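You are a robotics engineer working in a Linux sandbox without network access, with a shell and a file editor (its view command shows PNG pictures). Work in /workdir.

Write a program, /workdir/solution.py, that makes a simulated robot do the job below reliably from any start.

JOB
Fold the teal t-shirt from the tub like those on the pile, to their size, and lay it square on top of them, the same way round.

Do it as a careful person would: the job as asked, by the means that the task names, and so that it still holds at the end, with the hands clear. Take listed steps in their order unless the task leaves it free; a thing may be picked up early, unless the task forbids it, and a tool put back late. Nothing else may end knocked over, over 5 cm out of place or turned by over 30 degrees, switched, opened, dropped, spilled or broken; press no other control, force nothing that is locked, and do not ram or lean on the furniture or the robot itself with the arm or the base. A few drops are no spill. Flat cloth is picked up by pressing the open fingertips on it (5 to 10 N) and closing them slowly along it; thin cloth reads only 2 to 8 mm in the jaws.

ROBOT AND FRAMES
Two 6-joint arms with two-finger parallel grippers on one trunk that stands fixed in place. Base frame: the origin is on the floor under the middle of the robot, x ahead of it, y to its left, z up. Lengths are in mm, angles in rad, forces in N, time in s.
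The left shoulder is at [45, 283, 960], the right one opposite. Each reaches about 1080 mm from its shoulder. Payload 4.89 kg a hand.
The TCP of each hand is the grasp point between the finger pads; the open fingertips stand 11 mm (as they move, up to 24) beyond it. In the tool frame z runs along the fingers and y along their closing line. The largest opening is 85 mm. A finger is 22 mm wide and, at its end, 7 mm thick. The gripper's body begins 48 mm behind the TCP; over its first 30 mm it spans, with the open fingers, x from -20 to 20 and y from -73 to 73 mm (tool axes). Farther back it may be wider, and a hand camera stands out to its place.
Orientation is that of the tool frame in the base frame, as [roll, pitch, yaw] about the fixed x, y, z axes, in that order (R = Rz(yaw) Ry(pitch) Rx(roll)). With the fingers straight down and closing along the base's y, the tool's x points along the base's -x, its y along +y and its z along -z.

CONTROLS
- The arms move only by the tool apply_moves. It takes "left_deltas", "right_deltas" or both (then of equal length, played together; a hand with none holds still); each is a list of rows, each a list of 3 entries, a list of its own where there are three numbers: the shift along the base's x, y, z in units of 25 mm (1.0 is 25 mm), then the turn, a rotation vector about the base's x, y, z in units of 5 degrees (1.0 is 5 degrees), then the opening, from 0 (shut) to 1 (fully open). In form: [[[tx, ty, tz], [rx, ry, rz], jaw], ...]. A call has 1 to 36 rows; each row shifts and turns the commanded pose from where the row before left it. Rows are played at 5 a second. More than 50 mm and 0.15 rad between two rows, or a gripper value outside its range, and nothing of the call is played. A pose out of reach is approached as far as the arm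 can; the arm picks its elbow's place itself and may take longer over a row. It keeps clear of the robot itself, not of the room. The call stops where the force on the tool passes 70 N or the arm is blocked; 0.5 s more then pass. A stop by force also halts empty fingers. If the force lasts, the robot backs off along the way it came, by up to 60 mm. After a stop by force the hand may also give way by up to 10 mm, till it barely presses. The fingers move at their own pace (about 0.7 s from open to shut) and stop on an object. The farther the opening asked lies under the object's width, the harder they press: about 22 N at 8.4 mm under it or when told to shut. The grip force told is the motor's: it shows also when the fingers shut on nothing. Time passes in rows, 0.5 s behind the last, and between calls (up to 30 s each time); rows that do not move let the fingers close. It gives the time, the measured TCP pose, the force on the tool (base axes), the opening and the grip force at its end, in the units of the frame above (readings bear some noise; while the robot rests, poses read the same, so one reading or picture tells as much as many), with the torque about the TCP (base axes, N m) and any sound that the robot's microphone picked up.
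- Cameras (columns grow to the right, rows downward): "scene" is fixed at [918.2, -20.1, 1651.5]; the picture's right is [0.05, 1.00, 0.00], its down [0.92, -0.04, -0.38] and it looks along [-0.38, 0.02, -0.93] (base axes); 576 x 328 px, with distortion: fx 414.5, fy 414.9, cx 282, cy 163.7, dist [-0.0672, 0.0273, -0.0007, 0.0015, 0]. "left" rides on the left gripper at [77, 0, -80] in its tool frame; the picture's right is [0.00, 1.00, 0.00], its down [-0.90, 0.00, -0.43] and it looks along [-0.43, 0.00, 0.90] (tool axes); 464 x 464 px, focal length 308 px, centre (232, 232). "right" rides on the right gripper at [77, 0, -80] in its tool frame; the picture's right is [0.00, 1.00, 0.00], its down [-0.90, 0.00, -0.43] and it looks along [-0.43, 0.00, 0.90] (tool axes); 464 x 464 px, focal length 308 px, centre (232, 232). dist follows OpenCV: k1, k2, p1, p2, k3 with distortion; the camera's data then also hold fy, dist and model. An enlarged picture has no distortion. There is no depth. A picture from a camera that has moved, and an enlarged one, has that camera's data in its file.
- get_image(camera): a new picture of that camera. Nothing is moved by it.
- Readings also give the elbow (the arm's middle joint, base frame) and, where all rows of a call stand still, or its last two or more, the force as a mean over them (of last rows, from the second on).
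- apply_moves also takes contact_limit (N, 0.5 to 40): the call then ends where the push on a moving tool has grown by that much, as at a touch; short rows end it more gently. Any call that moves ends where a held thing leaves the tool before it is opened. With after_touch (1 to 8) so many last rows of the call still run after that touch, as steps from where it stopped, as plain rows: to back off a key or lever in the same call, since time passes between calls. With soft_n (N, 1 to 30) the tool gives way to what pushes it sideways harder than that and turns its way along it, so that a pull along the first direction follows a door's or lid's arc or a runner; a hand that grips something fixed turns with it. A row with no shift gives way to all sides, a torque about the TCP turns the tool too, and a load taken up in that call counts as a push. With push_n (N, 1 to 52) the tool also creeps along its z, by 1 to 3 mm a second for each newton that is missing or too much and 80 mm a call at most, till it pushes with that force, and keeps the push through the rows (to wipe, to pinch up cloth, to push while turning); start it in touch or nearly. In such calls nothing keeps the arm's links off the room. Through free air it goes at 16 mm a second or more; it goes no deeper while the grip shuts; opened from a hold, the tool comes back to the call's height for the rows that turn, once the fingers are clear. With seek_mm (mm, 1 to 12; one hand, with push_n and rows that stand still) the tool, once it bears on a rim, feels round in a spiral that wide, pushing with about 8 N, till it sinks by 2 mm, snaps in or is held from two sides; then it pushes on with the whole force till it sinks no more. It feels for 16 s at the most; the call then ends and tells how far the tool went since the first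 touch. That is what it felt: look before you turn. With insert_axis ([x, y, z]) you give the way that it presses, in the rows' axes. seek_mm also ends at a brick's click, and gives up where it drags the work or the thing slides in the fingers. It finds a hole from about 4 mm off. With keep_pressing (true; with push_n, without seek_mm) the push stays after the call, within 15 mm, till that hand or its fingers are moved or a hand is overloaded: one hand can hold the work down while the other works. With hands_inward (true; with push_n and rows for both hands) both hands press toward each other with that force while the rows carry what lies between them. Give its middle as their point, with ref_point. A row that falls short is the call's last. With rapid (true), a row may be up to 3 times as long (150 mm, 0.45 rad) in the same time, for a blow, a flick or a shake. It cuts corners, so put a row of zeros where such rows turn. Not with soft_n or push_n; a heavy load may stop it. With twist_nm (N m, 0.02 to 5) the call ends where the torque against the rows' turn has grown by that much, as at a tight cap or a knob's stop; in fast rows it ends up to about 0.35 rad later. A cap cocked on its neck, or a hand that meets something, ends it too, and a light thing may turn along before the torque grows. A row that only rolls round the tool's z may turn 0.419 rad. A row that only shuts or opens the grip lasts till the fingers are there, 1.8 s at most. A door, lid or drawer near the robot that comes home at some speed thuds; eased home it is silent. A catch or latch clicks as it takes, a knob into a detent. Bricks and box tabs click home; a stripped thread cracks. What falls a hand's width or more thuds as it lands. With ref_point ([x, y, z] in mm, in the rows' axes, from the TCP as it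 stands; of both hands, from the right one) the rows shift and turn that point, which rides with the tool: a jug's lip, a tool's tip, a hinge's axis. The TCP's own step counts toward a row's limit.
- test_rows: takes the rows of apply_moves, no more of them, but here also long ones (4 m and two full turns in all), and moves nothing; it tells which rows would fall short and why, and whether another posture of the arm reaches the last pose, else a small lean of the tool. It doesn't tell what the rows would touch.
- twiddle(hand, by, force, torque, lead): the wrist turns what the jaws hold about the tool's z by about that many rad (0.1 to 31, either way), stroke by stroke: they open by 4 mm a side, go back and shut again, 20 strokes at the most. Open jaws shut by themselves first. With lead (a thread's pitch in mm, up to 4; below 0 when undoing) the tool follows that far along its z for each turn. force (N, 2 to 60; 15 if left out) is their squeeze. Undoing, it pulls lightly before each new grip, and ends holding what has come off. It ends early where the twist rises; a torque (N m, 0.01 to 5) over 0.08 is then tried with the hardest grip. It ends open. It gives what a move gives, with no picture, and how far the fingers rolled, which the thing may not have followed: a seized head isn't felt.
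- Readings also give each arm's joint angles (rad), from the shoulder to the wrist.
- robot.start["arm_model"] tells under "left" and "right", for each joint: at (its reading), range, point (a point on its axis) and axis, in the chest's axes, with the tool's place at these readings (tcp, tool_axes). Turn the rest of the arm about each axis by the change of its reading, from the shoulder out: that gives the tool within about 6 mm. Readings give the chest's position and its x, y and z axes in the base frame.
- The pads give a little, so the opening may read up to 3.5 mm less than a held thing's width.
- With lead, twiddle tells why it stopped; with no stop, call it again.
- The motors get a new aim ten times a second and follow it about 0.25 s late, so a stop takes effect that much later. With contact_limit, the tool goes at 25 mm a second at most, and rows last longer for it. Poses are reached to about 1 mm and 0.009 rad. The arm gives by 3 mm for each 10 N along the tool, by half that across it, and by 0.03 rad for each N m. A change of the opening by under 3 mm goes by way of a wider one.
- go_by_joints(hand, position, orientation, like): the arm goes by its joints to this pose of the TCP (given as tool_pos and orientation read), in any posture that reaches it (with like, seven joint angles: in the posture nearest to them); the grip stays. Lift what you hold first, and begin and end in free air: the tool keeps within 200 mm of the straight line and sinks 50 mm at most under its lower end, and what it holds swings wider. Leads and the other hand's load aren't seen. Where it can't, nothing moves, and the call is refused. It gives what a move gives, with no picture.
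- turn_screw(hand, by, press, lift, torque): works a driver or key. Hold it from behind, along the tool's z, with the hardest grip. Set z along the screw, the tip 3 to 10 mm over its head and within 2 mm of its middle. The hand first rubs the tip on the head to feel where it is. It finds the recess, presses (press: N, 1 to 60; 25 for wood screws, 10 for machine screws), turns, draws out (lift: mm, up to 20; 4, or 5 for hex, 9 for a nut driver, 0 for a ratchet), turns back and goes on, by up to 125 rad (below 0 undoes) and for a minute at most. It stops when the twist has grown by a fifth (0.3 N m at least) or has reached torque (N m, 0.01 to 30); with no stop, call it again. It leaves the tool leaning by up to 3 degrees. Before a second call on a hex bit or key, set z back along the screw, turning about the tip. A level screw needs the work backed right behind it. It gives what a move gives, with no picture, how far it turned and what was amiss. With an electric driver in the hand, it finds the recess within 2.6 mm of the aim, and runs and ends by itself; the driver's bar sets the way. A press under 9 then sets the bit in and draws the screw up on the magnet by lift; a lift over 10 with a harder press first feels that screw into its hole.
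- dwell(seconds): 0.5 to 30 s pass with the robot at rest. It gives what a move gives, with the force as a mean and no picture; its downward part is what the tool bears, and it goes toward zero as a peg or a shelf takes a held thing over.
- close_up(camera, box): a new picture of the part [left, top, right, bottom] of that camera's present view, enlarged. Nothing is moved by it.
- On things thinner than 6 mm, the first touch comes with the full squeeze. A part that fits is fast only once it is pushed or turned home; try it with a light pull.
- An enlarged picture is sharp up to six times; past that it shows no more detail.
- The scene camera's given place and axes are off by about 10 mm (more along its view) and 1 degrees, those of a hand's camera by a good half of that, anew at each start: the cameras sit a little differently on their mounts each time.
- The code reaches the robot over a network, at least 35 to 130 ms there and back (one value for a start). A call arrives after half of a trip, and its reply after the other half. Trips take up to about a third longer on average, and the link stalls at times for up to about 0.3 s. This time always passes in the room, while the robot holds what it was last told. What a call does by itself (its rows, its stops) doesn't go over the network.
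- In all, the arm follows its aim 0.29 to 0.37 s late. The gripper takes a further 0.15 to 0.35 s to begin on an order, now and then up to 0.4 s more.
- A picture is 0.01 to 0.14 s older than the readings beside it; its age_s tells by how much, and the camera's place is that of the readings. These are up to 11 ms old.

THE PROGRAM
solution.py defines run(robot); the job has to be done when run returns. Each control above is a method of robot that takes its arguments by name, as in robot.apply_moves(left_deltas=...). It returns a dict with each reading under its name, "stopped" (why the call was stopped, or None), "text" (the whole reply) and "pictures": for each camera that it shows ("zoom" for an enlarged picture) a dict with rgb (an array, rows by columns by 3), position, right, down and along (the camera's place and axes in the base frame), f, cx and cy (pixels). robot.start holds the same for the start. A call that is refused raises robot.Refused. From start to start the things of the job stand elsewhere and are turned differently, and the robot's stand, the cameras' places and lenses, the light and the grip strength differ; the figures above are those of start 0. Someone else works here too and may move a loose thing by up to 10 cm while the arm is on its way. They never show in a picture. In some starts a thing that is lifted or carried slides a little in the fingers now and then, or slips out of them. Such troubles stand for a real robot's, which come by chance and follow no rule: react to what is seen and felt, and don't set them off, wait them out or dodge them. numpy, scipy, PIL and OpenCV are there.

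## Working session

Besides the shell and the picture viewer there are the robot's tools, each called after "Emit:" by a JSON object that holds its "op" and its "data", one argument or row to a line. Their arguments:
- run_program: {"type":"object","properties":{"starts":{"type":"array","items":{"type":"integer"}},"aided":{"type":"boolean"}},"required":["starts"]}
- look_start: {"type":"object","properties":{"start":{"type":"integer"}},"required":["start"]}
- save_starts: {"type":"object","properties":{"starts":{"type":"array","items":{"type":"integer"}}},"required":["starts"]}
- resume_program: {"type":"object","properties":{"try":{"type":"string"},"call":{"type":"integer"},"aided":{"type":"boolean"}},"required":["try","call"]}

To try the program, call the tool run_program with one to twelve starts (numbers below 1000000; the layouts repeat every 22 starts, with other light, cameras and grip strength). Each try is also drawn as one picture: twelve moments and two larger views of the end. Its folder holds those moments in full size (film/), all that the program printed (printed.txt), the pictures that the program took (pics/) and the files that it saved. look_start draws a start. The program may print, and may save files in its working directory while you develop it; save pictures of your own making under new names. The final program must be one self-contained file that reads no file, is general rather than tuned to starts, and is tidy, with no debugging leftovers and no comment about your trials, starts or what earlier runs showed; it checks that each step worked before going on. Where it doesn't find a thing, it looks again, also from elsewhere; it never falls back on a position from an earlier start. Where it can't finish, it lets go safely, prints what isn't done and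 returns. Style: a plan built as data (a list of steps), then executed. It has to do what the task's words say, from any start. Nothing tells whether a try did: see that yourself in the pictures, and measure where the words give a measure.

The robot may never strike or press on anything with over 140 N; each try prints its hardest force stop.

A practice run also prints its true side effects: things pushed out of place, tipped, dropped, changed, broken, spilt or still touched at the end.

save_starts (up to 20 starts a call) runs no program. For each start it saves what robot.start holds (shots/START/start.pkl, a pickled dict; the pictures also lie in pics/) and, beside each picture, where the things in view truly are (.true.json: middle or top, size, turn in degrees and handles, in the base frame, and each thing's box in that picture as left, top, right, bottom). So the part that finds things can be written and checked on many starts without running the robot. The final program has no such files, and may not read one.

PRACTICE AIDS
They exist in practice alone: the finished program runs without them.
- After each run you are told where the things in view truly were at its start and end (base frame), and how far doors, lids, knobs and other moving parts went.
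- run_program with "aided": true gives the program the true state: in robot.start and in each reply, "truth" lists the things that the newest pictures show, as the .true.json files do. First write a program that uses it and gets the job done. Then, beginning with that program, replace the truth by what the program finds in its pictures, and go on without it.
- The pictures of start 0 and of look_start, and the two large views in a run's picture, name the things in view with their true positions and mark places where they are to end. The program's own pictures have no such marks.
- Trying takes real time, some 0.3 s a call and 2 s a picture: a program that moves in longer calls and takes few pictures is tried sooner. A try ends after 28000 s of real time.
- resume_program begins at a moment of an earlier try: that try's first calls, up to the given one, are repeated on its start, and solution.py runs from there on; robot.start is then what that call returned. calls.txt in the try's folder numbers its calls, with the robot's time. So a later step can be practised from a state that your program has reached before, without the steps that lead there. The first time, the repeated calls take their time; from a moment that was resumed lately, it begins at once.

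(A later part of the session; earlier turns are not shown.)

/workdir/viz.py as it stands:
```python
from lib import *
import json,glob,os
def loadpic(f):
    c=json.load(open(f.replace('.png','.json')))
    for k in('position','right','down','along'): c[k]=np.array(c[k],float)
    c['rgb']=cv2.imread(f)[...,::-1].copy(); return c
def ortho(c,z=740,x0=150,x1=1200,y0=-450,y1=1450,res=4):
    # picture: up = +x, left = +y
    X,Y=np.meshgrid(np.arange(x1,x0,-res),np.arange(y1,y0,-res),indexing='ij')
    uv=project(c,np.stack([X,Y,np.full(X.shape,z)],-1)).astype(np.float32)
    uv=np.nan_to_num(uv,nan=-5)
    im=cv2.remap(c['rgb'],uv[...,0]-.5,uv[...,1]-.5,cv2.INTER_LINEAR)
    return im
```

```bash
cd /workdir; cat dry.py; cat t_opt.py; cat lib.py; cat sheet.py; cat mont.py; nproc
```

```text
"""kinematic stand-in with drawn pictures, to catch slips of the pen and reach problems before a real try"""
import sys,os,importlib.util,numpy as np,pickle,json,glob,cv2,inspect
from scipy.spatial.transform import Rotation as Rot
import lib; from viz import loadpic
sp=importlib.util.spec_from_file_location('s','solution.py'); S=importlib.util.module_from_spec(sp); sp.loader.exec_module(S)
import t_opt
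TB=pickle.load(open('tb.pkl','rb'))
TEE=np.array([(-220,-160),(55,-160),(50,-205),(150,-250),(205,-150),(220,-60),(220,60),(205,150),(150,250),(50,205),(55,160),(-220,160)],float)
def rect(l,w): return np.array([(-l,-w),(l,-w),(l,w),(-l,w)])/2
class Fake:
    class Refused(Exception): pass
    def __init__(s,k,script):
        s.k=k; s.script=script
        s.start=pickle.load(open(f'shots/{k}/start.pkl','rb')); s.st=dict(s.start); s.st['text']='t'; s.n=0; s.calls=0
        P=[loadpic(f) for f in sorted(glob.glob(f'runs/010_start{k}/pics/*_left.png'))[1:]]; s.P=P[:5]+[P[5],P[7]]+P[-2:]
        s.tub=S.Box(*TB[k]['tub'],240,190); s.shape=None; s.minsep=1e9
    def apply_moves(s,**kw):
        s.calls+=1; bad=set(); tr={}; LK={}; clr=99; wall=99
        for h in('left','right'):
            rows=kw.get(h+'_deltas')
            p=np.array(s.st[h+'_tool_pos'],float);R=Rot.from_euler('xyz',s.st[h+'_orientation']);m=3 if kw.get('rapid') else 1
            tr[h]=[p-R.apply([0,0,240])]
            LK[h]=[t_opt.links2(h,p,R.as_matrix())]
            if rows is None: continue
            assert 1<=len(rows)<=36; json.dumps(rows)
            if kw.get('contact_limit',9)<=3 and len(kw)>2: rows=rows[:len(rows)//3]
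            q0=lib.ik(h,p,R.as_matrix()); tr[h]=[]; LK[h]=[]
            for d,w,j in rows:
                assert np.linalg.norm(d)*25<=50*m and np.radians(np.linalg.norm(w)*5)<=.15*m and 0<=j<=1,(d,w,j)
                p+=np.array(d)*25;R=Rot.from_rotvec(np.array(w)*5,degrees=True)*R; tr[h].append(p-R.apply([0,0,240]))
                r=lib.ik(h,p,R.as_matrix())
                LK[h].append(t_opt.links2(h,p,R.as_matrix())); wall=min(wall,TB[s.k]['high'][0]-(LK[h][-1][0][:,0]+LK[h][-1][1]).max())
                clr=min(clr,(p+R.apply([77,0,-85]))[2]-28-740,(p+R.apply([[a,b,-48] for a in(-20,20) for b in(-73,73)]))[:,2].min()-740)
                if r is None: bad.add((h,'none')); continue
                q,st=r
                for nm,c in dict(stretch=st>.99,q4=q[3]>2.8,q5=not -1.1<q[4]<4.7,q6=not .3<q[5]<2.84,q7=abs(q[6])>3.0 or (q0 and abs(q[6]-q0[0][6])>2),q2=not -1.6<q[1]<1.9,low=p[2]<752,near=p[0]<230).items():
                    if c: bad.add((h,nm))
                q0=r
            if kw.get('push_n'): p[2]-=6
            s.st[h+'_tool_pos']=p.tolist();s.st[h+'_orientation']=R.as_euler('xyz').tolist();s.st[h+'_width']=max(4,j*85);n=len(rows)
        sep=np.linalg.norm(np.array(tr['left'])-np.array(tr['right']),axis=1).min()
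        g=min(t_opt.gap2(LK['left'][min(i,len(LK['left'])-1)],LK['right'][min(i,len(LK['right'])-1)]) for i in range(n))
        if g<35: bad.add(('gap',round(g)))
        if clr<15: bad.add(('table',round(clr)))
        if wall<50: bad.add(('wall',round(wall)))
        if bad: print(s.k,'call',s.calls,[f.function for f in inspect.stack()[1:8] if f.function not in('play','move','apply_moves','run','<module>')],bad,np.round(s.st['left_tool_pos']),np.round(s.st['right_tool_pos']))
        s.st['t']=round(s.st['t']+n*.2+.7+(1.8 if kw.get('push_n') else 0),1); return dict(s.st)
    def get_image(s,camera):
        s.n+=1
        if s.n<=len(s.P): return {'pictures':{camera:s.P[s.n-1]}}
        p=np.array(s.st[camera+'_tool_pos']);R=Rot.from_euler('xyz',s.st[camera+'_orientation'])
        c=dict(position=p+R.apply([77,0,-80]),right=R.apply([0,1,0]),down=R.apply([-.903,0,-.429]),along=R.apply([-.429,0,.903]),f=308.2,cx=232.,cy=232.)
        im=np.zeros((464,464,3),np.uint8); im[:]=(160,128,88)
        for xy,z,col in s.script(s,[f for f in inspect.stack()[1:12]]):
            cv2.fillPoly(im,[(np.nan_to_num(lib.project(c,np.c_[xy,np.full(len(xy),z)]))*8).astype(np.int32)],col,cv2.LINE_AA,3)
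        c['rgb']=im; return {'pictures':{camera:c}}
TEAL=(60,140,135)
def put(B,xy): return np.array([B.point(*q) for q in xy])
def script(s,stack):
    j=[f.frame.f_locals['self'] for f in stack if isinstance(f.frame.f_locals.get('self'),S.Job)][0]; W=j.work; T=j.table
    if any(f.function=='see_tub' for f in stack):
        if hasattr(j,'tub_park'): s.tub=S.Box(j.tub_park,(0,1),240,190)
        return [(put(s.tub,rect(240,190)),810,(230,230,230))]
    s.i=getattr(s,'i',-1)+1; sg=s.sg
    line=S.Box(T.low+(290,440),(240,540),0,0); lz=np.array([(-230,0),(-100,60),(230,10),(230,-10),(-100,-60)])
    F=S.Box(W.point(15*sg),W.way*-sg,0,0)
    seq=[put(S.Box(TB[s.k]['shirt'],(1,1),0,0),rect(200,150)),put(line,lz),put(line,lz),put(W,np.array([(175,260),(175,-220),(-140,20)])),put(S.Box(W.point(70,20),W.way,0,0),TEE),put(F,TEE),
      put(F,np.array([(-220,-160),(50,-100),(220,-100),(220,100),(50,100),(-220,160)])),put(F,rect(440,200)),put(S.Box(F.point(110*s.d),F.way,0,0),rect(225,200)),put(F,rect(9,9)),put(j.pile,rect(225,200))]
    out=[(seq[s.i],744,TEAL)]
    if s.i==4 and sg==1: out.append((put(S.Box(W.point(140),W.way,0,0),rect(60,60)),744,(230,230,220)))
    return out
if __name__=='__main__':
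  if os.path.exists('log.txt'): os.remove('log.txt')
  L=[0,1,3,5,7,8,9,12,13,19,20,21]
  for k in map(int,sys.argv[1:]):
    for sg in(1,-1):
        f=Fake(k,script); f.sg=sg; f.d=-1 if (L.index(k)//4)%2 else 1; S.run(f); print(k,sg,'t',f.st['t'],'pics',f.n)
import numpy as np,pickle,itertools
exec(open('src/a_arms.py').read()+open('src/b_sight.py').read()+open('src/c_table.py').read())
import lib
TB=pickle.load(open('tb.pkl','rb'))
def links(h,p):
    """points along the arm with radii"""
    return links2(h,p,tool_turn(p).as_matrix())
def gap2(A,B): return (np.linalg.norm(A[0][:,None]-B[0],axis=2)-A[1][:,None]-B[1]).min()
def links2(h,p,R):
    r=lib.ik(h,p[:3],R); q=r[0]; s=1 if h==LEFT else -1
    az=-q[0]; e=np.array([np.cos(az),np.sin(az),0]); l=np.array([-e[1],e[0],0]); up=np.array([0,0,1.]); B=np.array([60,420,960.])
    d1=np.sin(q[1])*e+np.cos(q[1])*up; d2=np.sin(q[1]+q[3])*e+np.cos(q[1]+q[3])*up
    S=B-138*l; E=S+425*d1; E2=E+131*l; W1=E2+392*d2; W2=W1-127*l
    M=np.array([1,s,1]); pts=[(B-100*up)*M,B*M,S*M,E*M,E2*M,W1*M,W2*M,p[:3]-242*R[:,2],p[:3]-60*R[:,2]]
    rad=[65,65,62,60,48,45,45,48]
    P=[];Q=[]
    for a,b,r in zip(pts,pts[1:],rad):
        for t in np.linspace(0,1,7): P.append(a+(b-a)*t);Q.append(r)
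    return np.array(P),np.array(Q)
def gap(pl,pr):
    A,a=links(LEFT,pl);B,b=links(RIGHT,pr); return (np.linalg.norm(A[:,None]-B,axis=2)-a[:,None]-b).min()
if __name__=='__main__':
  for th in(0,-15,-30):
   print('theta',th,'gap for R start position, span 480 / 300, height 440')
   for y in(150,250,350,450):
    row=[]
    for x in(250,300,350,400,450):
        b=left_of(heading(th)); o=[]
        for span in(480,300):
            pr=leant_into_reach(RIGHT,tips_at((x,y),1180,th+90,12*b)); pl=leant_into_reach(LEFT,tips_at((x,y)+b*span,1180,th-90,-12*b)); o.append(gap(pl,pr))
        row.append(f'{x}:{o[0]:4.0f}/{o[1]:4.0f}')
    print(y,*row)
  print('pinch both at the table, span 280')
  for th in(0,-30):
   for y in(150,250,350,450):
    b=left_of(heading(th)); print(th,y,*[f"{x}:{gap(leant_into_reach(LEFT,tips_at((x,y)+b*280,740,th-90,-8*b)),leant_into_reach(RIGHT,tips_at((x,y),740,th+90,8*b))):4.0f}" for x in(250,300,350,400,450)])
import numpy as np, cv2, pickle, time
from scipy.spatial.transform import Rotation as Rot
def log(*a):
    with open('log.txt','a') as f: print(*a,file=f)
def rpy2R(o): return Rot.from_euler('xyz',o).as_matrix()
def down(yaw=0,pitch=0,roll=0):
    """tool straight down, turned by yaw (deg) about z; pitch>0 leans fingers forward (along turned x)"""
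    R0=np.diag([-1.,1,-1])
    return Rot.from_euler('z',yaw,degrees=True).as_matrix()@Rot.from_euler('y',-pitch,degrees=True).as_matrix()@Rot.from_euler('x',roll,degrees=True).as_matrix()@R0
class Arms:
    def __init__(s,robot):
        s.r=robot; s.last=robot.start
        s.p={h:np.array(robot.start[h+'_tool_pos'],float) for h in('left','right')}
        s.R={h:rpy2R(robot.start[h+'_orientation']) for h in('left','right')}
        s.j={h:(1.0 if robot.start[h+'_width']>70 else 0.0) for h in('left','right')}
        s.log=[]
    def sync(s,h):
        s.p[h]=np.array(s.last[h+'_tool_pos'],float); s.R[h]=rpy2R(s.last[h+'_orientation'])
    def rows(s,h,p=None,R=None,j=None,n=1):
        p=s.p[h] if p is None else np.array(p,float); R=s.R[h] if R is None else R; j=s.j[h] if j is None else j
        d=(p-s.p[h])/n/25; w=Rot.from_matrix(R@s.R[h].T).as_rotvec(degrees=True)/n/5
        out=[[d.tolist(),w.tolist(),float(j)] for _ in range(n)]
        s.p[h]=p;s.R[h]=R;s.j[h]=j
        return out
    def need(s,h,p=None,R=None,j=None,step=45):
        p=s.p[h] if p is None else np.array(p,float); R=s.R[h] if R is None else R
        return int(max(1,np.ceil(np.linalg.norm(p-s.p[h])/step),np.ceil(np.linalg.norm(Rot.from_matrix(R@s.R[h].T).as_rotvec())/0.14)))
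    def play(s,rows,**kw):
        n=len(next(iter(rows.values())))
        for i in range(0,n,36):
            s.last=s.r.apply_moves(**{h+'_deltas':v[i:i+36] for h,v in rows.items()},**kw)
            if s.last['stopped']: log('STOP',s.last['stopped']); break
        for h in rows:
            e=np.linalg.norm(np.array(s.last[h+'_tool_pos'])-s.p[h])
            if e>6: log('off',h,round(e),[l for l in s.last['text'].split('\n') if ': [' not in l and '_width' not in l and 'grasp_f' not in l])
            if s.last['stopped'] or e>6 or kw: s.sync(h)
        return s.last
    def go(s,step=45,n=1,kw={},**t):
        n=max([n]+[s.need(h,*v,step=step) for h,v in t.items()])
        return s.play({h:s.rows(h,*v,n=n) for h,v in t.items()},**kw)
    def snap(s,cam,name=None):
        r=s.r.get_image(camera=cam)
        return r['pictures'][cam]
def project(c,P):
    d=np.asarray(P,float)-c['position']
    z=d@c['along']; z=np.where(z>1,z,np.nan)
    x=d@c['right']/z; y=d@c['down']/z
    if 'dist' in c and c['dist'] is not None:
        k1,k2,p1,p2,k3=c['dist']; r2=x*x+y*y; k=1+k1*r2+k2*r2*r2+k3*r2**3
        x,y=x*k+2*p1*x*y+p2*(r2+2*x*x), y*k+p1*(r2+2*y*y)+2*p2*x*y
    return np.stack([c['f']*x+c['cx'],c.get('fy',c['f'])*y+c['cy']],-1)
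def backproj(c,uv,z):
    uv=np.asarray(uv,float); x=(uv[...,0]-c['cx'])/c['f']; y=(uv[...,1]-c['cy'])/c.get('fy',c['f'])
    if 'dist' in c:
        q=cv2.undistortPoints(np.stack([x,y],-1).reshape(-1,1,2),np.eye(3),np.array(c['dist'],float)).reshape(uv.shape); x,y=q[...,0],q[...,1]
    d=x[...,None]*c['right']+y[...,None]*c['down']+c['along']
    return c['position']+d*((z-c['position'][2])/d[...,2])[...,None]

def brief(r,h='left'):
    t=(r.get('truth') or [{}])
    return f"t={r['t']} {h} p={r[h+'_tool_pos']} F={r[h+'_force']} w={r[h+'_width']} g={r[h+'_grasp_force']} stop={r['stopped']} "+' | '.join(l for l in r['text'].split('\n')[1:] if ': [' not in l and '_width' not in l and 'grasp_f' not in l)
def shirt(r):
    for t in r.get('truth') or []:
        if 'shirt' in t['name']: return t
def aim(h,eye,target,up=(0,0,1)):
    """TCP pose that puts the hand camera at eye looking at target; picture top toward up"""
    eye=np.array(eye,float); al=np.array(target,float)-eye; al/=np.linalg.norm(al)
    dn=-np.array(up,float); dn-=al*(dn@al); dn/=np.linalg.norm(dn); rt=np.cross(dn,al)
    C=np.array([[0,1,0],[-.903,0,-.429],[-.429,0,.903]]).T
    R=np.stack([rt,dn,al],1)@C.T
    R=Rot.from_matrix(R).as_matrix()
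    return eye-R@np.array([77,0,-80.]),R
def ik(h,p,R):
    """joint angles and the share of full stretch; None where there is no solution"""
    p=np.array(p,float); R=np.array(R,float)
    if h=='right':
        M=np.diag([1.,-1,1]); p=M@p; R=M@R@M
    W=p-242*R[:,2]-[60,420,960]; r=np.hypot(W[0],W[1])
    if r<140: return None
    az=np.arctan2(W[1],W[0])+np.arcsin(134/r)
    e=np.array([np.cos(az),np.sin(az),0]); l=np.array([-e[1],e[0],0]); up=np.array([0,0,1.])
    z=R[:,2]; th=np.arctan2(-(z@e),-z[2])
    u=np.cos(th)*e-np.sin(th)*up
    E=W-100*u; a,b=E@e,E[2]; d=np.hypot(a,b)
    q4=np.arccos(np.clip((d*d-425**2-392**2)/(2*425*392),-1,1))
    q2=np.arctan2(a,b)-np.arctan2(392*np.sin(q4),425+392*np.cos(q4))
    q6=np.pi/2+np.arcsin(np.clip(z@l,-1,1))
    q7=np.arctan2(-(R[:,1]@u),-(R[:,0]@u))
    return np.array([-az,q2,0,q4,q2+q4-th,q6,q7]),d/817
def orient(zdir,xdir):
    z=np.array(zdir,float);z/=np.linalg.norm(z);x=np.array(xdir,float);x=x-z*(x@z);x/=np.linalg.norm(x)
    return np.stack([x,np.cross(z,x),z],1)
POS={0: [589.8, 225.3, 1105.8], 1: [602.6, 201.7, 1040.3], 2: [536.4, 163.0, 1105.2], 3: [628.3, 174.5, 1070.3], 4: [594.2, 372.1, 1064.0], 5: [494.7, 430.7, 1089.5], 6: [622.2, 210.0, 1104.7], 7: [577.0, 420.2, 1087.1], 8: [570.7, 548.6, 1089.4], 9: [570.9, 311.9, 1012.9], 10: [639.9, 365.2, 1043.6], 11: [557.5, 318.2, 1062.0], 12: [488.9, 488.7, 1046.4], 13: [584.3, 327.6, 1095.8], 14: [506.2, 332.2, 1028.2], 15: [509.2, 234.2, 1095.6], 16: [652.2, 300.2, 1031.6], 17: [542.2, 142.6, 1069.4], 18: [511.4, 230.0, 1107.8], 19: [557.8, 54.7, 1069.7], 20: [532.6, 174.7, 1103.3], 21: [526.3, 323.5, 1019.4], 22: [673.8, 333.4, 1078.9], 23: [611.2, 199.0, 1024.4]}
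def which(robot): return min(POS,key=lambda k:np.linalg.norm(np.array(POS[k])-robot.start['left_tool_pos']))
def thing(r,n):
    for t in r.get('truth') or []:
        if n in t['name']: return t
def sb(r):
    s=shirt(r)
    return None if s is None else (np.array(s['own_corners']+[s['neck']],int).tolist(),s['top_z'],s['lies_open'])
Z=[[0,0,0],[0,0,0]]
def pinch(a,h,xy,R,j=0.5,zt=740,force=7):
    p=np.array([xy[0],xy[1],zt+0.])
    a.go(**{h:(p-R[:,2]*120,R,j)})
    a.go(step=25,**{h:(p-R[:,2]*32,R,j)})
    rows=[Z+[j]]*5+[Z+[float(x)] for x in np.linspace(j,0,6)[1:]]+[Z+[0]]*2
    a.j[h]=0
    r=a.play({h:rows},push_n=force); log('pinch',brief(r,h)); return r
"""rows of top-down charts: python3 sheet.py RUN first count starts..."""
import sys,glob,pickle,numpy as np,cv2
from viz import loadpic,ortho
from mont import mont
def top(f,res=2.6,half=390,mid=None,z=744):
    c=loadpic(f)
    if mid is None:
        import lib; mid=lib.backproj(c,np.array([232,153.]),z)
    im=ortho(c,z,mid[0]-half,mid[0]+half-.01,mid[1]-half,mid[1]+half-.01,res)[...,::-1].copy()
    cv2.putText(im,f.split('_start')[1].replace('/pics','')[:-4],(3,12),0,.45,(0,255,255),1); return im
if __name__=='__main__':
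    run,a,n=sys.argv[1],int(sys.argv[2]),int(sys.argv[3]); ims=[]
    for k in sys.argv[4:]:
        F=[f for f in sorted(glob.glob(f'runs/{run}_start{k}/pics/*.png')) if '000_' not in f and 'scene' not in f and 'zoom' not in f][a:][:n]
        r=[top(f) for f in F]; ims+=r+[np.zeros((300,300,3),np.uint8)]*(n-len(r))
    mont(ims,'pics/m.png',n)
import cv2,numpy as np,sys
def mont(files,out,cols=3,w=None,label=True):
    ims=[cv2.imread(f) if isinstance(f,str) else f for f in files]
    H=max(i.shape[0] for i in ims);W=max(i.shape[1] for i in ims)
    res=[]
    for f,i in zip(files,ims):
        c=np.zeros((H,W,3),np.uint8);c[:i.shape[0],:i.shape[1]]=i
        if w: c=cv2.resize(c,(w,int(H*w/W)),interpolation=cv2.INTER_AREA if w<W else cv2.INTER_CUBIC)
        if label and isinstance(f,str): cv2.putText(c,'/'.join(f.split('/')[-3::2])[-30:],(3,12),0,0.4,(0,255,255),1)
        res.append(c)
    while len(res)%cols: res.append(res[0]*0)
    cv2.imwrite(out,np.vstack([np.hstack(res[i:i+cols]) for i in range(0,len(res),cols)]))
if __name__=='__main__':
    mont(sys.argv[3:],'pics/m.png',int(sys.argv[1]),int(sys.argv[2]) or None)
2
```

```bash
cd /workdir; ls runs | head -80; cat runs/011_start1/log.txt | cut -c1-330
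```

```text
002_start1
004_start0
005_start0
005_start1
005_start10
005_start2
005_start3
005_start4
005_start5
005_start6
005_start7
005_start8
005_start9
006_start11
006_start12
006_start13
006_start14
006_start15
006_start16
006_start17
006_start18
006_start19
006_start20
006_start21
007_start0
008_start1
008_start17
008_start19
008_start2
008_start20
008_start3
008_start4
008_start6
009_start1
009_start12
009_start14
009_start15
009_start17
009_start18
009_start19
009_start2
009_start20
009_start3
009_start6
009_start8
010_start0
010_start1
010_start12
010_start13
010_start19
010_start20
010_start21
010_start3
010_start5
010_start7
010_start8
010_start9
011_start0
011_start1
011_start12
011_start13
011_start19
011_start20
011_start21
011_start3
011_start5
011_start7
011_start8
011_start9
012_start3
013_start1
014_start0
014_start1
014_start12
014_start13
014_start19
014_start20
014_start21
014_start3
014_start5
1
#1 t=1.7 real=2 n=5 l=[602,202,1200] F=[0,0,0] w=85.4 r=[429,-331,1121] F=[0,0,0] w=85.0  ([[745,-59,742],[747,28,741],[875,20,741],[687,-21,742],[855,87,742]],869,0.16)
#2 t=4.1 real=4 n=8 l=[589,81,1324] F=[0,-1,0] w=85.4  ([[745,-59,742],[747,28,741],[875,20,741],[687,-21,742],[855,87,742]],869,0.16)
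#3 pic left
#4 t=6.7 real=8 n=8 l=[618,626,1309] F=[1,1,0] w=85.4  ([[745,-59,742],[747,28,741],[875,20,741],[687,-21,742],[855,87,742]],869,0.16)
#5 pic left
#6 t=9.1 real=12 n=8 l=[586,399,1311] F=[0,1,1] w=85.4  ([[745,-59,742],[747,28,741],[875,20,741],[687,-21,742],[855,87,742]],869,0.16)
#7 pic left
#8 t=11.5 real=15 n=8 l=[620,326,1310] F=[-1,0,0] w=85.4  ([[745,-59,742],[747,28,741],[875,20,741],[687,-21,742],[855,87,742]],869,0.16)
#9 pic left
#10 t=13.9 real=19 n=8 l=[548,863,1331] F=[0,1,0] w=85.4  ([[745,-59,742],[747,28,741],[875,20,741],[687,-21,742],[855,87,742]],869,0.16)
#11 pic left
#12 t=16.4 real=24 n=5 l=[480,893,1091] F=[1,1,-1] w=85.4  ([[745,-59,742],[747,28,741],[875,20,741],[687,-21,742],[855,87,742]],869,0.16)
#13 pic left
#14 t=19.6 real=28 n=12 l=[536,835,1091] F=[1,0,-1] w=85.4  ([[745,-59,742],[747,28,741],[875,20,741],[687,-21,742],[855,87,742]],869,0.16)
#15 pic left
#16 t=22.6 real=33 n=9 r=[600,69,1102] F=[1,0,0] w=85.0  ([[745,-59,742],[747,28,741],[875,20,741],[687,-21,742],[855,87,742]],869,0.16)
#17 pic right
#18 t=25.5 real=37 n=10 r=[643,24,1104] F=[0,0,0] w=85.0  ([[745,-59,742],[747,28,741],[875,20,741],[687,-21,742],[855,87,742]],869,0.16)
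#19 pic right
#20 t=28.1 real=41 n=7 r=[430,-404,1101] F=[0,0,0] w=85.0  ([[745,-59,742],[747,28,741],[875,20,741],[687,-21,742],[855,87,742]],869,0.16)
#21 t=31.0 real=44 n=11 l=[463,40,1144] F=[0,-1,0] w=85.4  ([[745,-59,742],[747,28,741],[875,20,741],[687,-21,742],[855,87,742]],869,0.16)
#22 pic left
#23 t=33.3 real=47 n=7 l=[426,177,848] F=[1,0,0] w=47.3  ([[745,-59,742],[747,28,741],[875,20,741],[687,-21,742],[855,87,742]],869,0.16)
#24 t=36.2 real=50 n=4 contact_limit l=[426,180,793] F=[0,1,1] w=47.3  ([[745,-59,742],[747,28,741],[875,20,741],[687,-21,742],[855,87,742]],869,0.16)
#25 t=38.2 real=53 n=2 l=[426,180,793] F=[-1,0,0] w=3.0  ([[745,-59,742],[747,28,741],[875,20,741],[687,-21,742],[855,87,742]],869,0.16)
#26 t=42.5 real=62 n=18 l=[823,445,793] F=[-2,0,3] w=3.3  ([[745,-59,742],[747,28,741],[875,20,741],[687,-21,742],[855,87,742]],869,0.16)
#27 t=44.7 real=66 n=5 l=[823,445,893] F=[0,-1,-1] w=33.9  ([[745,-59,742],[747,28,741],[875,20,741],[687,-21,742],[855,87,742]],869,0.16)
mounts {'left': array([ 0.1857385 ,  0.08537988, -0.14239976,  1.69869392,  4.3650721 ,
        1.51118717]), 'right': array([ 0.94178665,  0.52601084,  0.38226127,  8.0696105 , -0.13629158,
       11.71442505])} 743.0 [ 245. -145.]
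#28 t=47.4 real=69 n=10 l=[730,12,1149] F=[-1,-1,-1] w=85.1  ([[745,-59,742],[747,28,741],[875,20,741],[687,-21,742],[855,87,742]],869,0.16)
#29 pic left
picks [[886.0, 82.0], [662.0, -38.0], [818.0, 104.0]] 1
#30 t=49.4 real=73 n=6 l=[677,-34,816] F=[0,0,0] w=43.2  ([[745,-59,742],[747,28,741],[875,20,741],[687,-21,742],[855,87,742]],869,0.16)
#31 t=50.8 real=94 n=3 l=[678,-33,775] F=[0,0,0] w=43.2  ([[745,-59,742],[747,28,741],[875,20,741],[687,-21,741],[855,86,742]],869,0.16)
#32 t=54.3 real=247 n=7 push_n l=[679,-34,767] F=[0,-1,6] w=6.1  ([[746,-59,742],[747,28,741],[875,20,741],[691,-26,748],[853,89,743]],869,0.15)
#33 t=61.5 real=526 n=32 l=[642,536,778] F=[0,-1,1] w=6.1  ([[502,348,742],[529,164,742],[461,198,742],[646,550,759],[550,393,742]],789,0.31)
#34 t=64.4 real=600 n=9 l=[552,262,1273] F=[0,0,-1] w=84.7  ([[502,348,741],[529,164,742],[460,198,742],[639,555,762],[550,393,742]],791,0.32)
#35 pic left
#36 t=66.7 real=604 n=7 l=[474,202,817] F=[0,-1,0] w=42.9  ([[502,348,741],[529,164,742],[460,198,742],[639,555,762],[550,393,742]],791,0.32)
#37 t=68.0 real=613 n=3 l=[474,202,775] F=[0,0,0] w=42.9  ([[502,348,741],[529,164,742],[460,198,742],[639,555,762],[550,393,742]],791,0.32)
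#38 t=76.8 real=799 n=7 push_n l=[475,201,766] F=[-1,0,8] w=3.9  ([[502,348,741],[529,164,742],[467,194,741],[639,555,762],[550,393,742]],791,0.32)
#39 t=83.7 real=942 n=31 l=[645,535,778] F=[0,-1,0] w=3.9  ([[529,80,742],[593,195,748],[640,526,752],[475,178,750],[557,333,791]],808,0.32)
#40 t=86.2 real=988 n=8 r=[482,167,1083] F=[0,-1,0] w=85.0  ([[529,80,742],[593,195,748],[640,526,752],[475,178,750],[558,333,791]],808,0.32)
#41 pic right
#42 t=88.1 real=1022 n=5 r=[507,89,818] F=[0,1,0] w=43.5  ([[529,80,742],[593,195,748],[640,525,752],[475,178,750],[558,333,791]],809,0.32)
#43 t=89.4 real=1046 n=3 r=[509,90,775] F=[0,0,0] w=43.5  ([[529,80,742],[593,195,748],[640,525,752],[475,178,750],[558,333,791]],808,0.32)
#44 t=93.5 real=1128 n=7 push_n r=[509,91,766] F=[-2,2,6] w=4.4  ([[507,82,747],[593,196,748],[640,525,752],[475,178,750],[558,333,790]],808,0.32)
#45 t=97.3 real=1197 n=15 l=[301,388,1167] F=[0,1,-1] w=3.4 r=[262,-66,1164] F=[0,1,0] w=3.8  ([[263,-62,1144],[312,112,896],[298,364,1153],[243,-7,888],[260,270,913]],1179,0.17)
#46 t=100.1 real=1242 n=6 contact_limit l=[304,434,1166] F=[0,-3,0] w=3.4 r=[257,-113,1163] F=[0,3,0] w=3.8  ([[258,-109,1143],[299,128,946],[302,410,1153],[260,-2,903],[283,272,938]],1175,0.13)
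#47 t=103.8 real=1312 n=15 l=[716,426,779] F=[0,-1,0] w=4.1 r=[670,-100,779] F=[0,1,0] w=3.8  ([[671,-100,759],[516,147,742],[713,406,760],[437,24,749],[495,301,742]],790,0.58)
span 464.67042083610187 506.045374995629
#48 t=107.2 real=1362 n=10 l=[546,138,1274] F=[0,0,0] w=85.3  ([[670,-100,759],[515,145,742],[724,408,764],[437,24,749],[495,297,742]],791,0.59)
#49 pic left
area 105756
#50 t=109.4 real=1392 n=7 l=[442,112,817] F=[0,0,0] w=42.1  ([[671,-100,759],[515,145,742],[724,408,764],[437,24,749],[495,297,742]],791,0.59)
#51 t=111.0 real=1409 n=3 l=[443,111,775] F=[-1,0,0] w=42.1  ([[671,-100,759],[515,145,742],[724,408,764],[436,24,749],[495,297,742]],791,0.59)
#52 t=119.9 real=1500 n=7 push_n l=[443,111,766] F=[2,0,7] w=3.2  ([[670,-100,759],[514,141,742],[724,408,764],[427,39,748],[492,286,742]],791,0.58)
#53 t=124.2 real=1543 n=18 l=[298,346,1204] F=[1,-1,-1] w=2.9 r=[265,-23,1205] F=[0,1,0] w=3.8  ([[266,-18,1185],[239,-2,908],[314,224,771],[259,285,1131],[311,343,999]],1219,0.12)
#54 t=126.4 real=1559 n=10 contact_limit l=[299,371,1203] F=[-1,-4,0] w=2.9 r=[262,-50,1205] F=[0,4,0] w=3.8 stopped in row 4 (left hand): the force on the tool changed  stopped in row 4 (left hand): the force on the tool changed by as much as was asked; the commanded pose now lies on the row's line, as far along as th ([[263,-4
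#55 t=130.1 real=1592 n=15 l=[748,321,779] F=[0,-2,-1] w=2.9 r=[712,-76,780] F=[0,2,0] w=3.8  ([[713,-76,759],[437,-78,742],[345,246,741],[684,272,761],[576,360,742]],778,0.8)
span 377.9448535758799
#56 t=133.5 real=1606 n=10 l=[546,138,1273] F=[0,0,1] w=85.2 r=[430,-405,1100] F=[0,-1,0] w=38.0  ([[725,-81,744],[437,-78,742],[347,249,741],[674,244,753],[584,354,742]],770,0.8)
#57 pic left
BODY score 1.0 W 321 L 430 way 92 area 144248 print False sleeves [912, 4896]
#58 t=136.5 real=1610 n=11 l=[441,-66,817] F=[-1,1,0] w=43.2 r=[728,-73,819] F=[0,0,1] w=42.0  ([[725,-81,744],[437,-78,742],[347,249,741],[674,244,753],[584,354,742]],770,0.8)
#59 t=137.9 real=1615 n=3 l=[442,-64,776] F=[0,0,0] w=43.2 r=[726,-73,774] F=[1,0,1] w=42.0  ([[725,-81,744],[437,-78,742],[347,249,741],[674,244,753],[584,354,742]],770,0.8)
#60 t=147.8 real=1692 n=7 push_n l=[443,-65,766] F=[-1,1,7] w=2.1 r=[726,-74,764] F=[-1,-1,7] w=4.1  ([[728,-77,741],[438,-80,741],[347,249,741],[674,244,753],[584,354,742]],775,0.8)
#61 t=152.1 real=1726 n=17 l=[771,260,1218] F=[0,-1,0] w=2.1 r=[748,-21,1218] F=[1,-1,-1] w=4.1  ([[749,-9,1198],[749,221,1202],[713,240,817],[775,7,908],[812,54,791]],1234,0.16)
#62 t=155.0 real=1747 n=13 contact_limit l=[775,306,1219] F=[-1,-3,0] w=2.1 r=[744,-68,1218] F=[0,2,0] w=4.1 stopped in row 6 (left hand): the force on the tool changed  stopped in row 6 (left hand): the force on the tool changed by as much as was asked; the commanded pose now lies on the row's line, as far along as th ([[745,-5
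#63 t=159.0 real=1778 n=16 l=[312,333,778] F=[0,-1,0] w=2.1 r=[280,-14,779] F=[0,1,0] w=4.1  ([[280,-8,756],[295,294,759],[658,288,746],[596,9,754],[711,82,742]],791,0.79)
way -1 span 329.5191178501073
#64 t=162.9 real=1794 n=13 l=[545,140,1274] F=[-1,0,0] w=85.1 r=[430,-405,1102] F=[0,0,0] w=37.8  ([[286,-9,742],[283,300,743],[658,288,746],[596,9,754],[711,82,742]],766,0.81)
#65 pic left
BODY score 1.0 W 328 L 435 way -6 area 146536 print False sleeves [432, 3200]
#66 t=165.6 real=1797 n=9 l=[637,307,818] F=[0,0,-1] w=42.7  ([[286,-9,742],[283,300,743],[658,288,746],[596,9,754],[711,82,742]],766,0.81)
#67 t=166.9 real=1802 n=3 l=[637,307,775] F=[0,0,-1] w=43.2  ([[286,-9,742],[283,300,743],[659,288,744],[596,9,754],[711,82,742]],766,0.81)
#68 t=175.3 real=1877 n=7 push_n l=[639,307,767] F=[2,0,7] w=8.7  ([[287,-6,742],[290,307,743],[643,289,740],[596,9,754],[711,83,742]],767,0.81)
#69 t=177.8 real=1902 n=9 l=[614,115,778] F=[0,1,1] w=5.8  ([[287,-6,742],[337,304,742],[616,114,744],[596,9,754],[711,80,742]],776,0.64)
#70 t=180.0 real=1918 n=5 l=[613,114,848] F=[0,0,0] w=29.6  ([[287,-6,742],[337,304,743],[622,116,751],[596,9,754],[711,80,742]],779,0.64)
#71 t=182.5 real=1920 n=9 l=[548,138,1272] F=[1,0,0] w=85.6  ([[287,-6,742],[337,304,743],[622,116,751],[596,9,754],[711,80,742]],779,0.64)
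#72 pic left
corner [  14.46852636 -154.24523575]
#73 t=185.2 real=1924 n=9 l=[281,-3,817] F=[0,0,-1] w=34.0  ([[287,-6,742],[337,304,743],[622,116,751],[596,9,754],[711,80,742]],779,0.64)
#74 t=186.5 real=1929 n=3 l=[282,-5,776] F=[1,0,0] w=34.0  ([[287,-6,741],[337,304,743],[622,116,751],[596,9,754],[711,80,742]],779,0.64)
#75 t=194.8 real=2008 n=7 push_n l=[283,-6,768] F=[2,0,8] w=6.4  ([[284,-8,741],[337,304,743],[618,114,751],[591,8,754],[707,78,742]],779,0.63)
#76 t=197.0 real=2029 n=7 l=[293,106,775] F=[0,-2,12] w=5.6  ([[291,92,745],[337,304,743],[618,114,750],[580,16,754],[700,73,743]],780,0.55)
#77 t=200.6 real=2058 n=5 l=[293,108,842] F=[0,1,0] w=29.7  ([[287,87,753],[337,304,743],[618,114,750],[580,16,754],[700,73,743]],780,0.56)
corner [ 59.29344763 152.86478564]
#78 t=202.3 real=2060 n=5 l=[360,295,818] F=[0,0,0] w=33.6  ([[287,87,753],[337,304,743],[618,114,750],[580,16,754],[700,73,743]],780,0.56)
#79 t=203.7 real=2065 n=3 l=[361,296,774] F=[-1,0,0] w=33.6  ([[287,87,753],[337,304,742],[618,114,751],[580,16,754],[700,73,743]],780,0.56)
#80 t=207.4 real=2097 n=7 push_n l=[361,296,767] F=[0,0,5] w=2.1  ([[287,87,753],[348,307,741],[615,117,752],[580,16,754],[700,72,743]],779,0.56)
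#81 t=209.6 real=2118 n=7 l=[348,187,772] F=[-1,1,0] w=2.1  ([[287,87,753],[330,210,759],[615,117,751],[580,16,754],[700,72,743]],779,0.53)
#82 t=211.9 real=2135 n=5 l=[348,187,842] F=[0,1,0] w=30.1  ([[287,87,753],[325,213,760],[615,117,751],[580,16,754],[700,72,743]],779,0.53)
#83 t=214.7 real=2139 n=10 l=[546,140,1273] F=[0,0,0] w=85.3  ([[287,87,753],[325,213,760],[615,117,751],[580,16,754],[700,72,743]],779,0.53)
#84 pic left
strip 405.30309628439477 224.76448039491308
#85 t=217.1 real=2143 n=8 l=[328,193,817] F=[0,0,1] w=42.4  ([[287,87,753],[325,213,760],[615,117,751],[580,16,754],[700,72,743]],779,0.53)
#86 t=218.4 real=2150 n=3 l=[329,193,776] F=[0,0,0] w=42.4  ([[287,87,753],[324,214,759],[615,117,751],[580,16,754],[700,72,743]],779,0.53)
#87 t=226.8 real=2257 n=7 push_n l=[329,193,768] F=[1,-1,6] w=6.4  ([[287,87,752],[331,213,761],[615,117,751],[580,16,754],[700,72,743]],780,0.52)
#88 t=230.8 real=2318 n=16 l=[649,16,781] F=[0,0,0] w=5.8  ([[466,83,752],[652,35,780],[616,116,749],[583,16,746],[701,73,742]],799,0.31)
#89 t=233.9 real=2339 n=9 l=[618,50,1132] F=[1,0,-1] w=85.4  ([[465,84,751],[655,29,776],[615,116,749],[582,16,747],[702,73,742]],798,0.31)
#90 pic left
packet 215.98729416114307 242.82227073180454
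#91 t=236.9 real=2347 n=11 l=[657,34,816] F=[-1,0,0] w=47.2  ([[465,84,751],[655,30,776],[615,116,749],[582,16,747],[702,73,742]],798,0.31)
#92 t=238.3 real=2361 n=3 l=[657,33,776] F=[-1,-1,1] w=47.2  ([[465,84,751],[651,37,767],[616,116,748],[582,16,747],[702,73,742]],799,0.31)
#93 t=241.6 real=2403 n=7 push_n l=[657,34,774] F=[-1,0,6] w=7.7  ([[475,81,752],[661,41,764],[626,112,748],[593,13,746],[713,70,742]],798,0.31)
yaws -114.91192655994712 116.48766940658732
#94 t=249.6 real=2493 n=36 l=[387,744,1028] F=[0,0,-1] w=5.0  ([[352,697,816],[387,739,1018],[479,655,764],[426,551,752],[553,582,742]],1019,0.28)
#95 t=251.3 real=2507 n=5 l=[380,782,1028] F=[1,0,0] w=5.0  ([[358,737,820],[382,777,1017],[476,673,777],[426,582,753],[548,591,742]],1018,0.28)
#96 pic left
#97 t=254.7 real=2542 n=13 l=[572,879,817] F=[-3,-2,10] w=5.0  ([[434,791,817],[574,874,806],[475,682,769],[432,604,756],[542,593,742]],845,0.29)
#98 t=258.8 real=2574 n=9 l=[520,865,1101] F=[0,0,0] w=84.7  ([[420,793,806],[571,888,804],[474,682,769],[432,604,756],[542,593,742]],842,0.31)
#99 pic left
final 248.51486311250932 214.6656229310609 [-11.88660835 -95.53973621] 13.410456440281369
#100 t=261.2 real=2577 n=8 l=[853,442,1164] F=[0,-1,0] w=84.7  ([[420,793,806],[571,888,804],[474,682,769],[432,604,756],[542,593,742]],842,0.31)
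#101 pic left
#102 t=263.9 real=2580 n=9 l=[826,445,848] F=[-1,0,0] w=46.7  ([[420,793,806],[571,888,804],[474,682,769],[432,604,756],[542,593,742]],842,0.31)
#103 t=266.9 real=2583 n=4 contact_limit l=[825,444,793] F=[0,0,0] w=46.7  ([[420,793,806],[571,888,804],[474,682,769],[432,604,756],[542,593,742]],842,0.31)
#104 t=268.6 real=2584 n=2 l=[824,444,793] F=[0,0,0] w=2.8  ([[420,793,806],[571,888,804],[474,682,769],[432,604,756],[542,593,742]],842,0.31)
#105 t=272.9 real=2593 n=18 l=[427,168,793] F=[-2,2,5] w=3.5  ([[420,793,806],[571,888,804],[474,682,769],[432,604,756],[542,593,742]],842,0.31)
#106 t=275.3 real=2596 n=5 l=[427,168,894] F=[1,0,0] w=33.7  ([[420,793,806],[571,888,804],[474,682,769],[432,604,756],[542,593,742]],842,0.31)
```

View /workdir/start0/pics/000_scene.png

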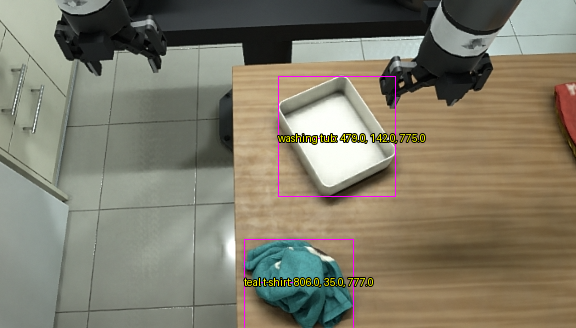

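```bash
cd /workdir; ls runs/011_start1/pics | head -60; python3 sheet.py 011 10 6 1 7 12 21; cp pics/m.png pics/m1.png; python3 mont.py 3 0 runs/011_start1/pics/00[6-7]_left.png runs/011_start9/pics/007_left.png; cat shots/1/pics/000_left.true.json 2>/dev/null | head -60; ls shots/1 shots/1/pics
```

```text
000_left.json
000_left.png
000_right.json
000_right.png
000_scene.json
000_scene.png
003_left.json
003_left.png
006_left.json
006_left.png
008_left.json
008_left.png
010_left.json
010_left.png
013_left.json
013_left.png
015_left.json
015_left.png
018_left.json
018_left.png
020_right.json
020_right.png
023_right.json
023_right.png
027_left.json
027_left.png
036_left.json
036_left.png
044_left.json
044_left.png
053_right.json
053_right.png
064_left.json
064_left.png
076_left.json
076_left.png
086_left.json
086_left.png
094_left.json
094_left.png
109_left.json
109_left.png
117_left.json
117_left.png
124_left.json
124_left.png
127_left.json
127_left.png
129_left.json
129_left.png
{"time_s": 0.0, "things": [{"name": "teal t-shirt", "centre": [772.0, 19.0, 777.0], "corners": [[682.0, 40.0, 747.0], [682.0, -64.0, 758.0], [888.0, 17.0, 746.0], [868.0, 89.0, 755.0]], "top_z": 869.0, "own_corners": [[745.0, -59.0, 742.0], [747.0, 28.0, 741.0], [875.0, 20.0, 741.0], [687.0, -21.0, 742.0]], "lies_open": 0.16, "neck": [855.0, 87.0, 742.0], "box": [16, 198, 160, 342]}, {"name": "washing tub", "centre": [442.0, 89.0, 775.0], "size": [240.0, 190.0, 70.0], "yaw": 10.0, "tilt": 0, "foot_top_z": [740.0, 810.0], "box": [0, 0, 230, 135]}]}shots/1:
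pics
start.pkl

shots/1/pics:
000_left.json
000_left.png
000_left.true.json
000_right.json
000_right.png
000_right.true.json
000_scene.json
000_scene.png
000_scene.true.json[ WARN:0@0.012] global loadsave.cpp:275 findDecoder imread_('runs/011_start9/pics/007_left.png'): can't open/read file: check file path/integrity
Traceback (most recent call last):
  File "/workdir/mont.py", line 14, in <module>
    mont(sys.argv[3:],'pics/m.png',int(sys.argv[1]),int(sys.argv[2]) or None)
    ~~~~^^^^^^^^^^^^^^^^^^^^^^^^^^^^^^^^^^^^^^^^^^^^^^^^^^^^^^^^^^^^^^^^^^^^^
  File "/workdir/mont.py", line 4, in mont
    H=max(i.shape[0] for i in ims);W=max(i.shape[1] for i in ims)
  File "/workdir/mont.py", line 4, in <genexpr>
    H=max(i.shape[0] for i in ims);W=max(i.shape[1] for i in ims)
          ^^^^^^^
AttributeError: 'NoneType' object has no attribute 'shape'
```

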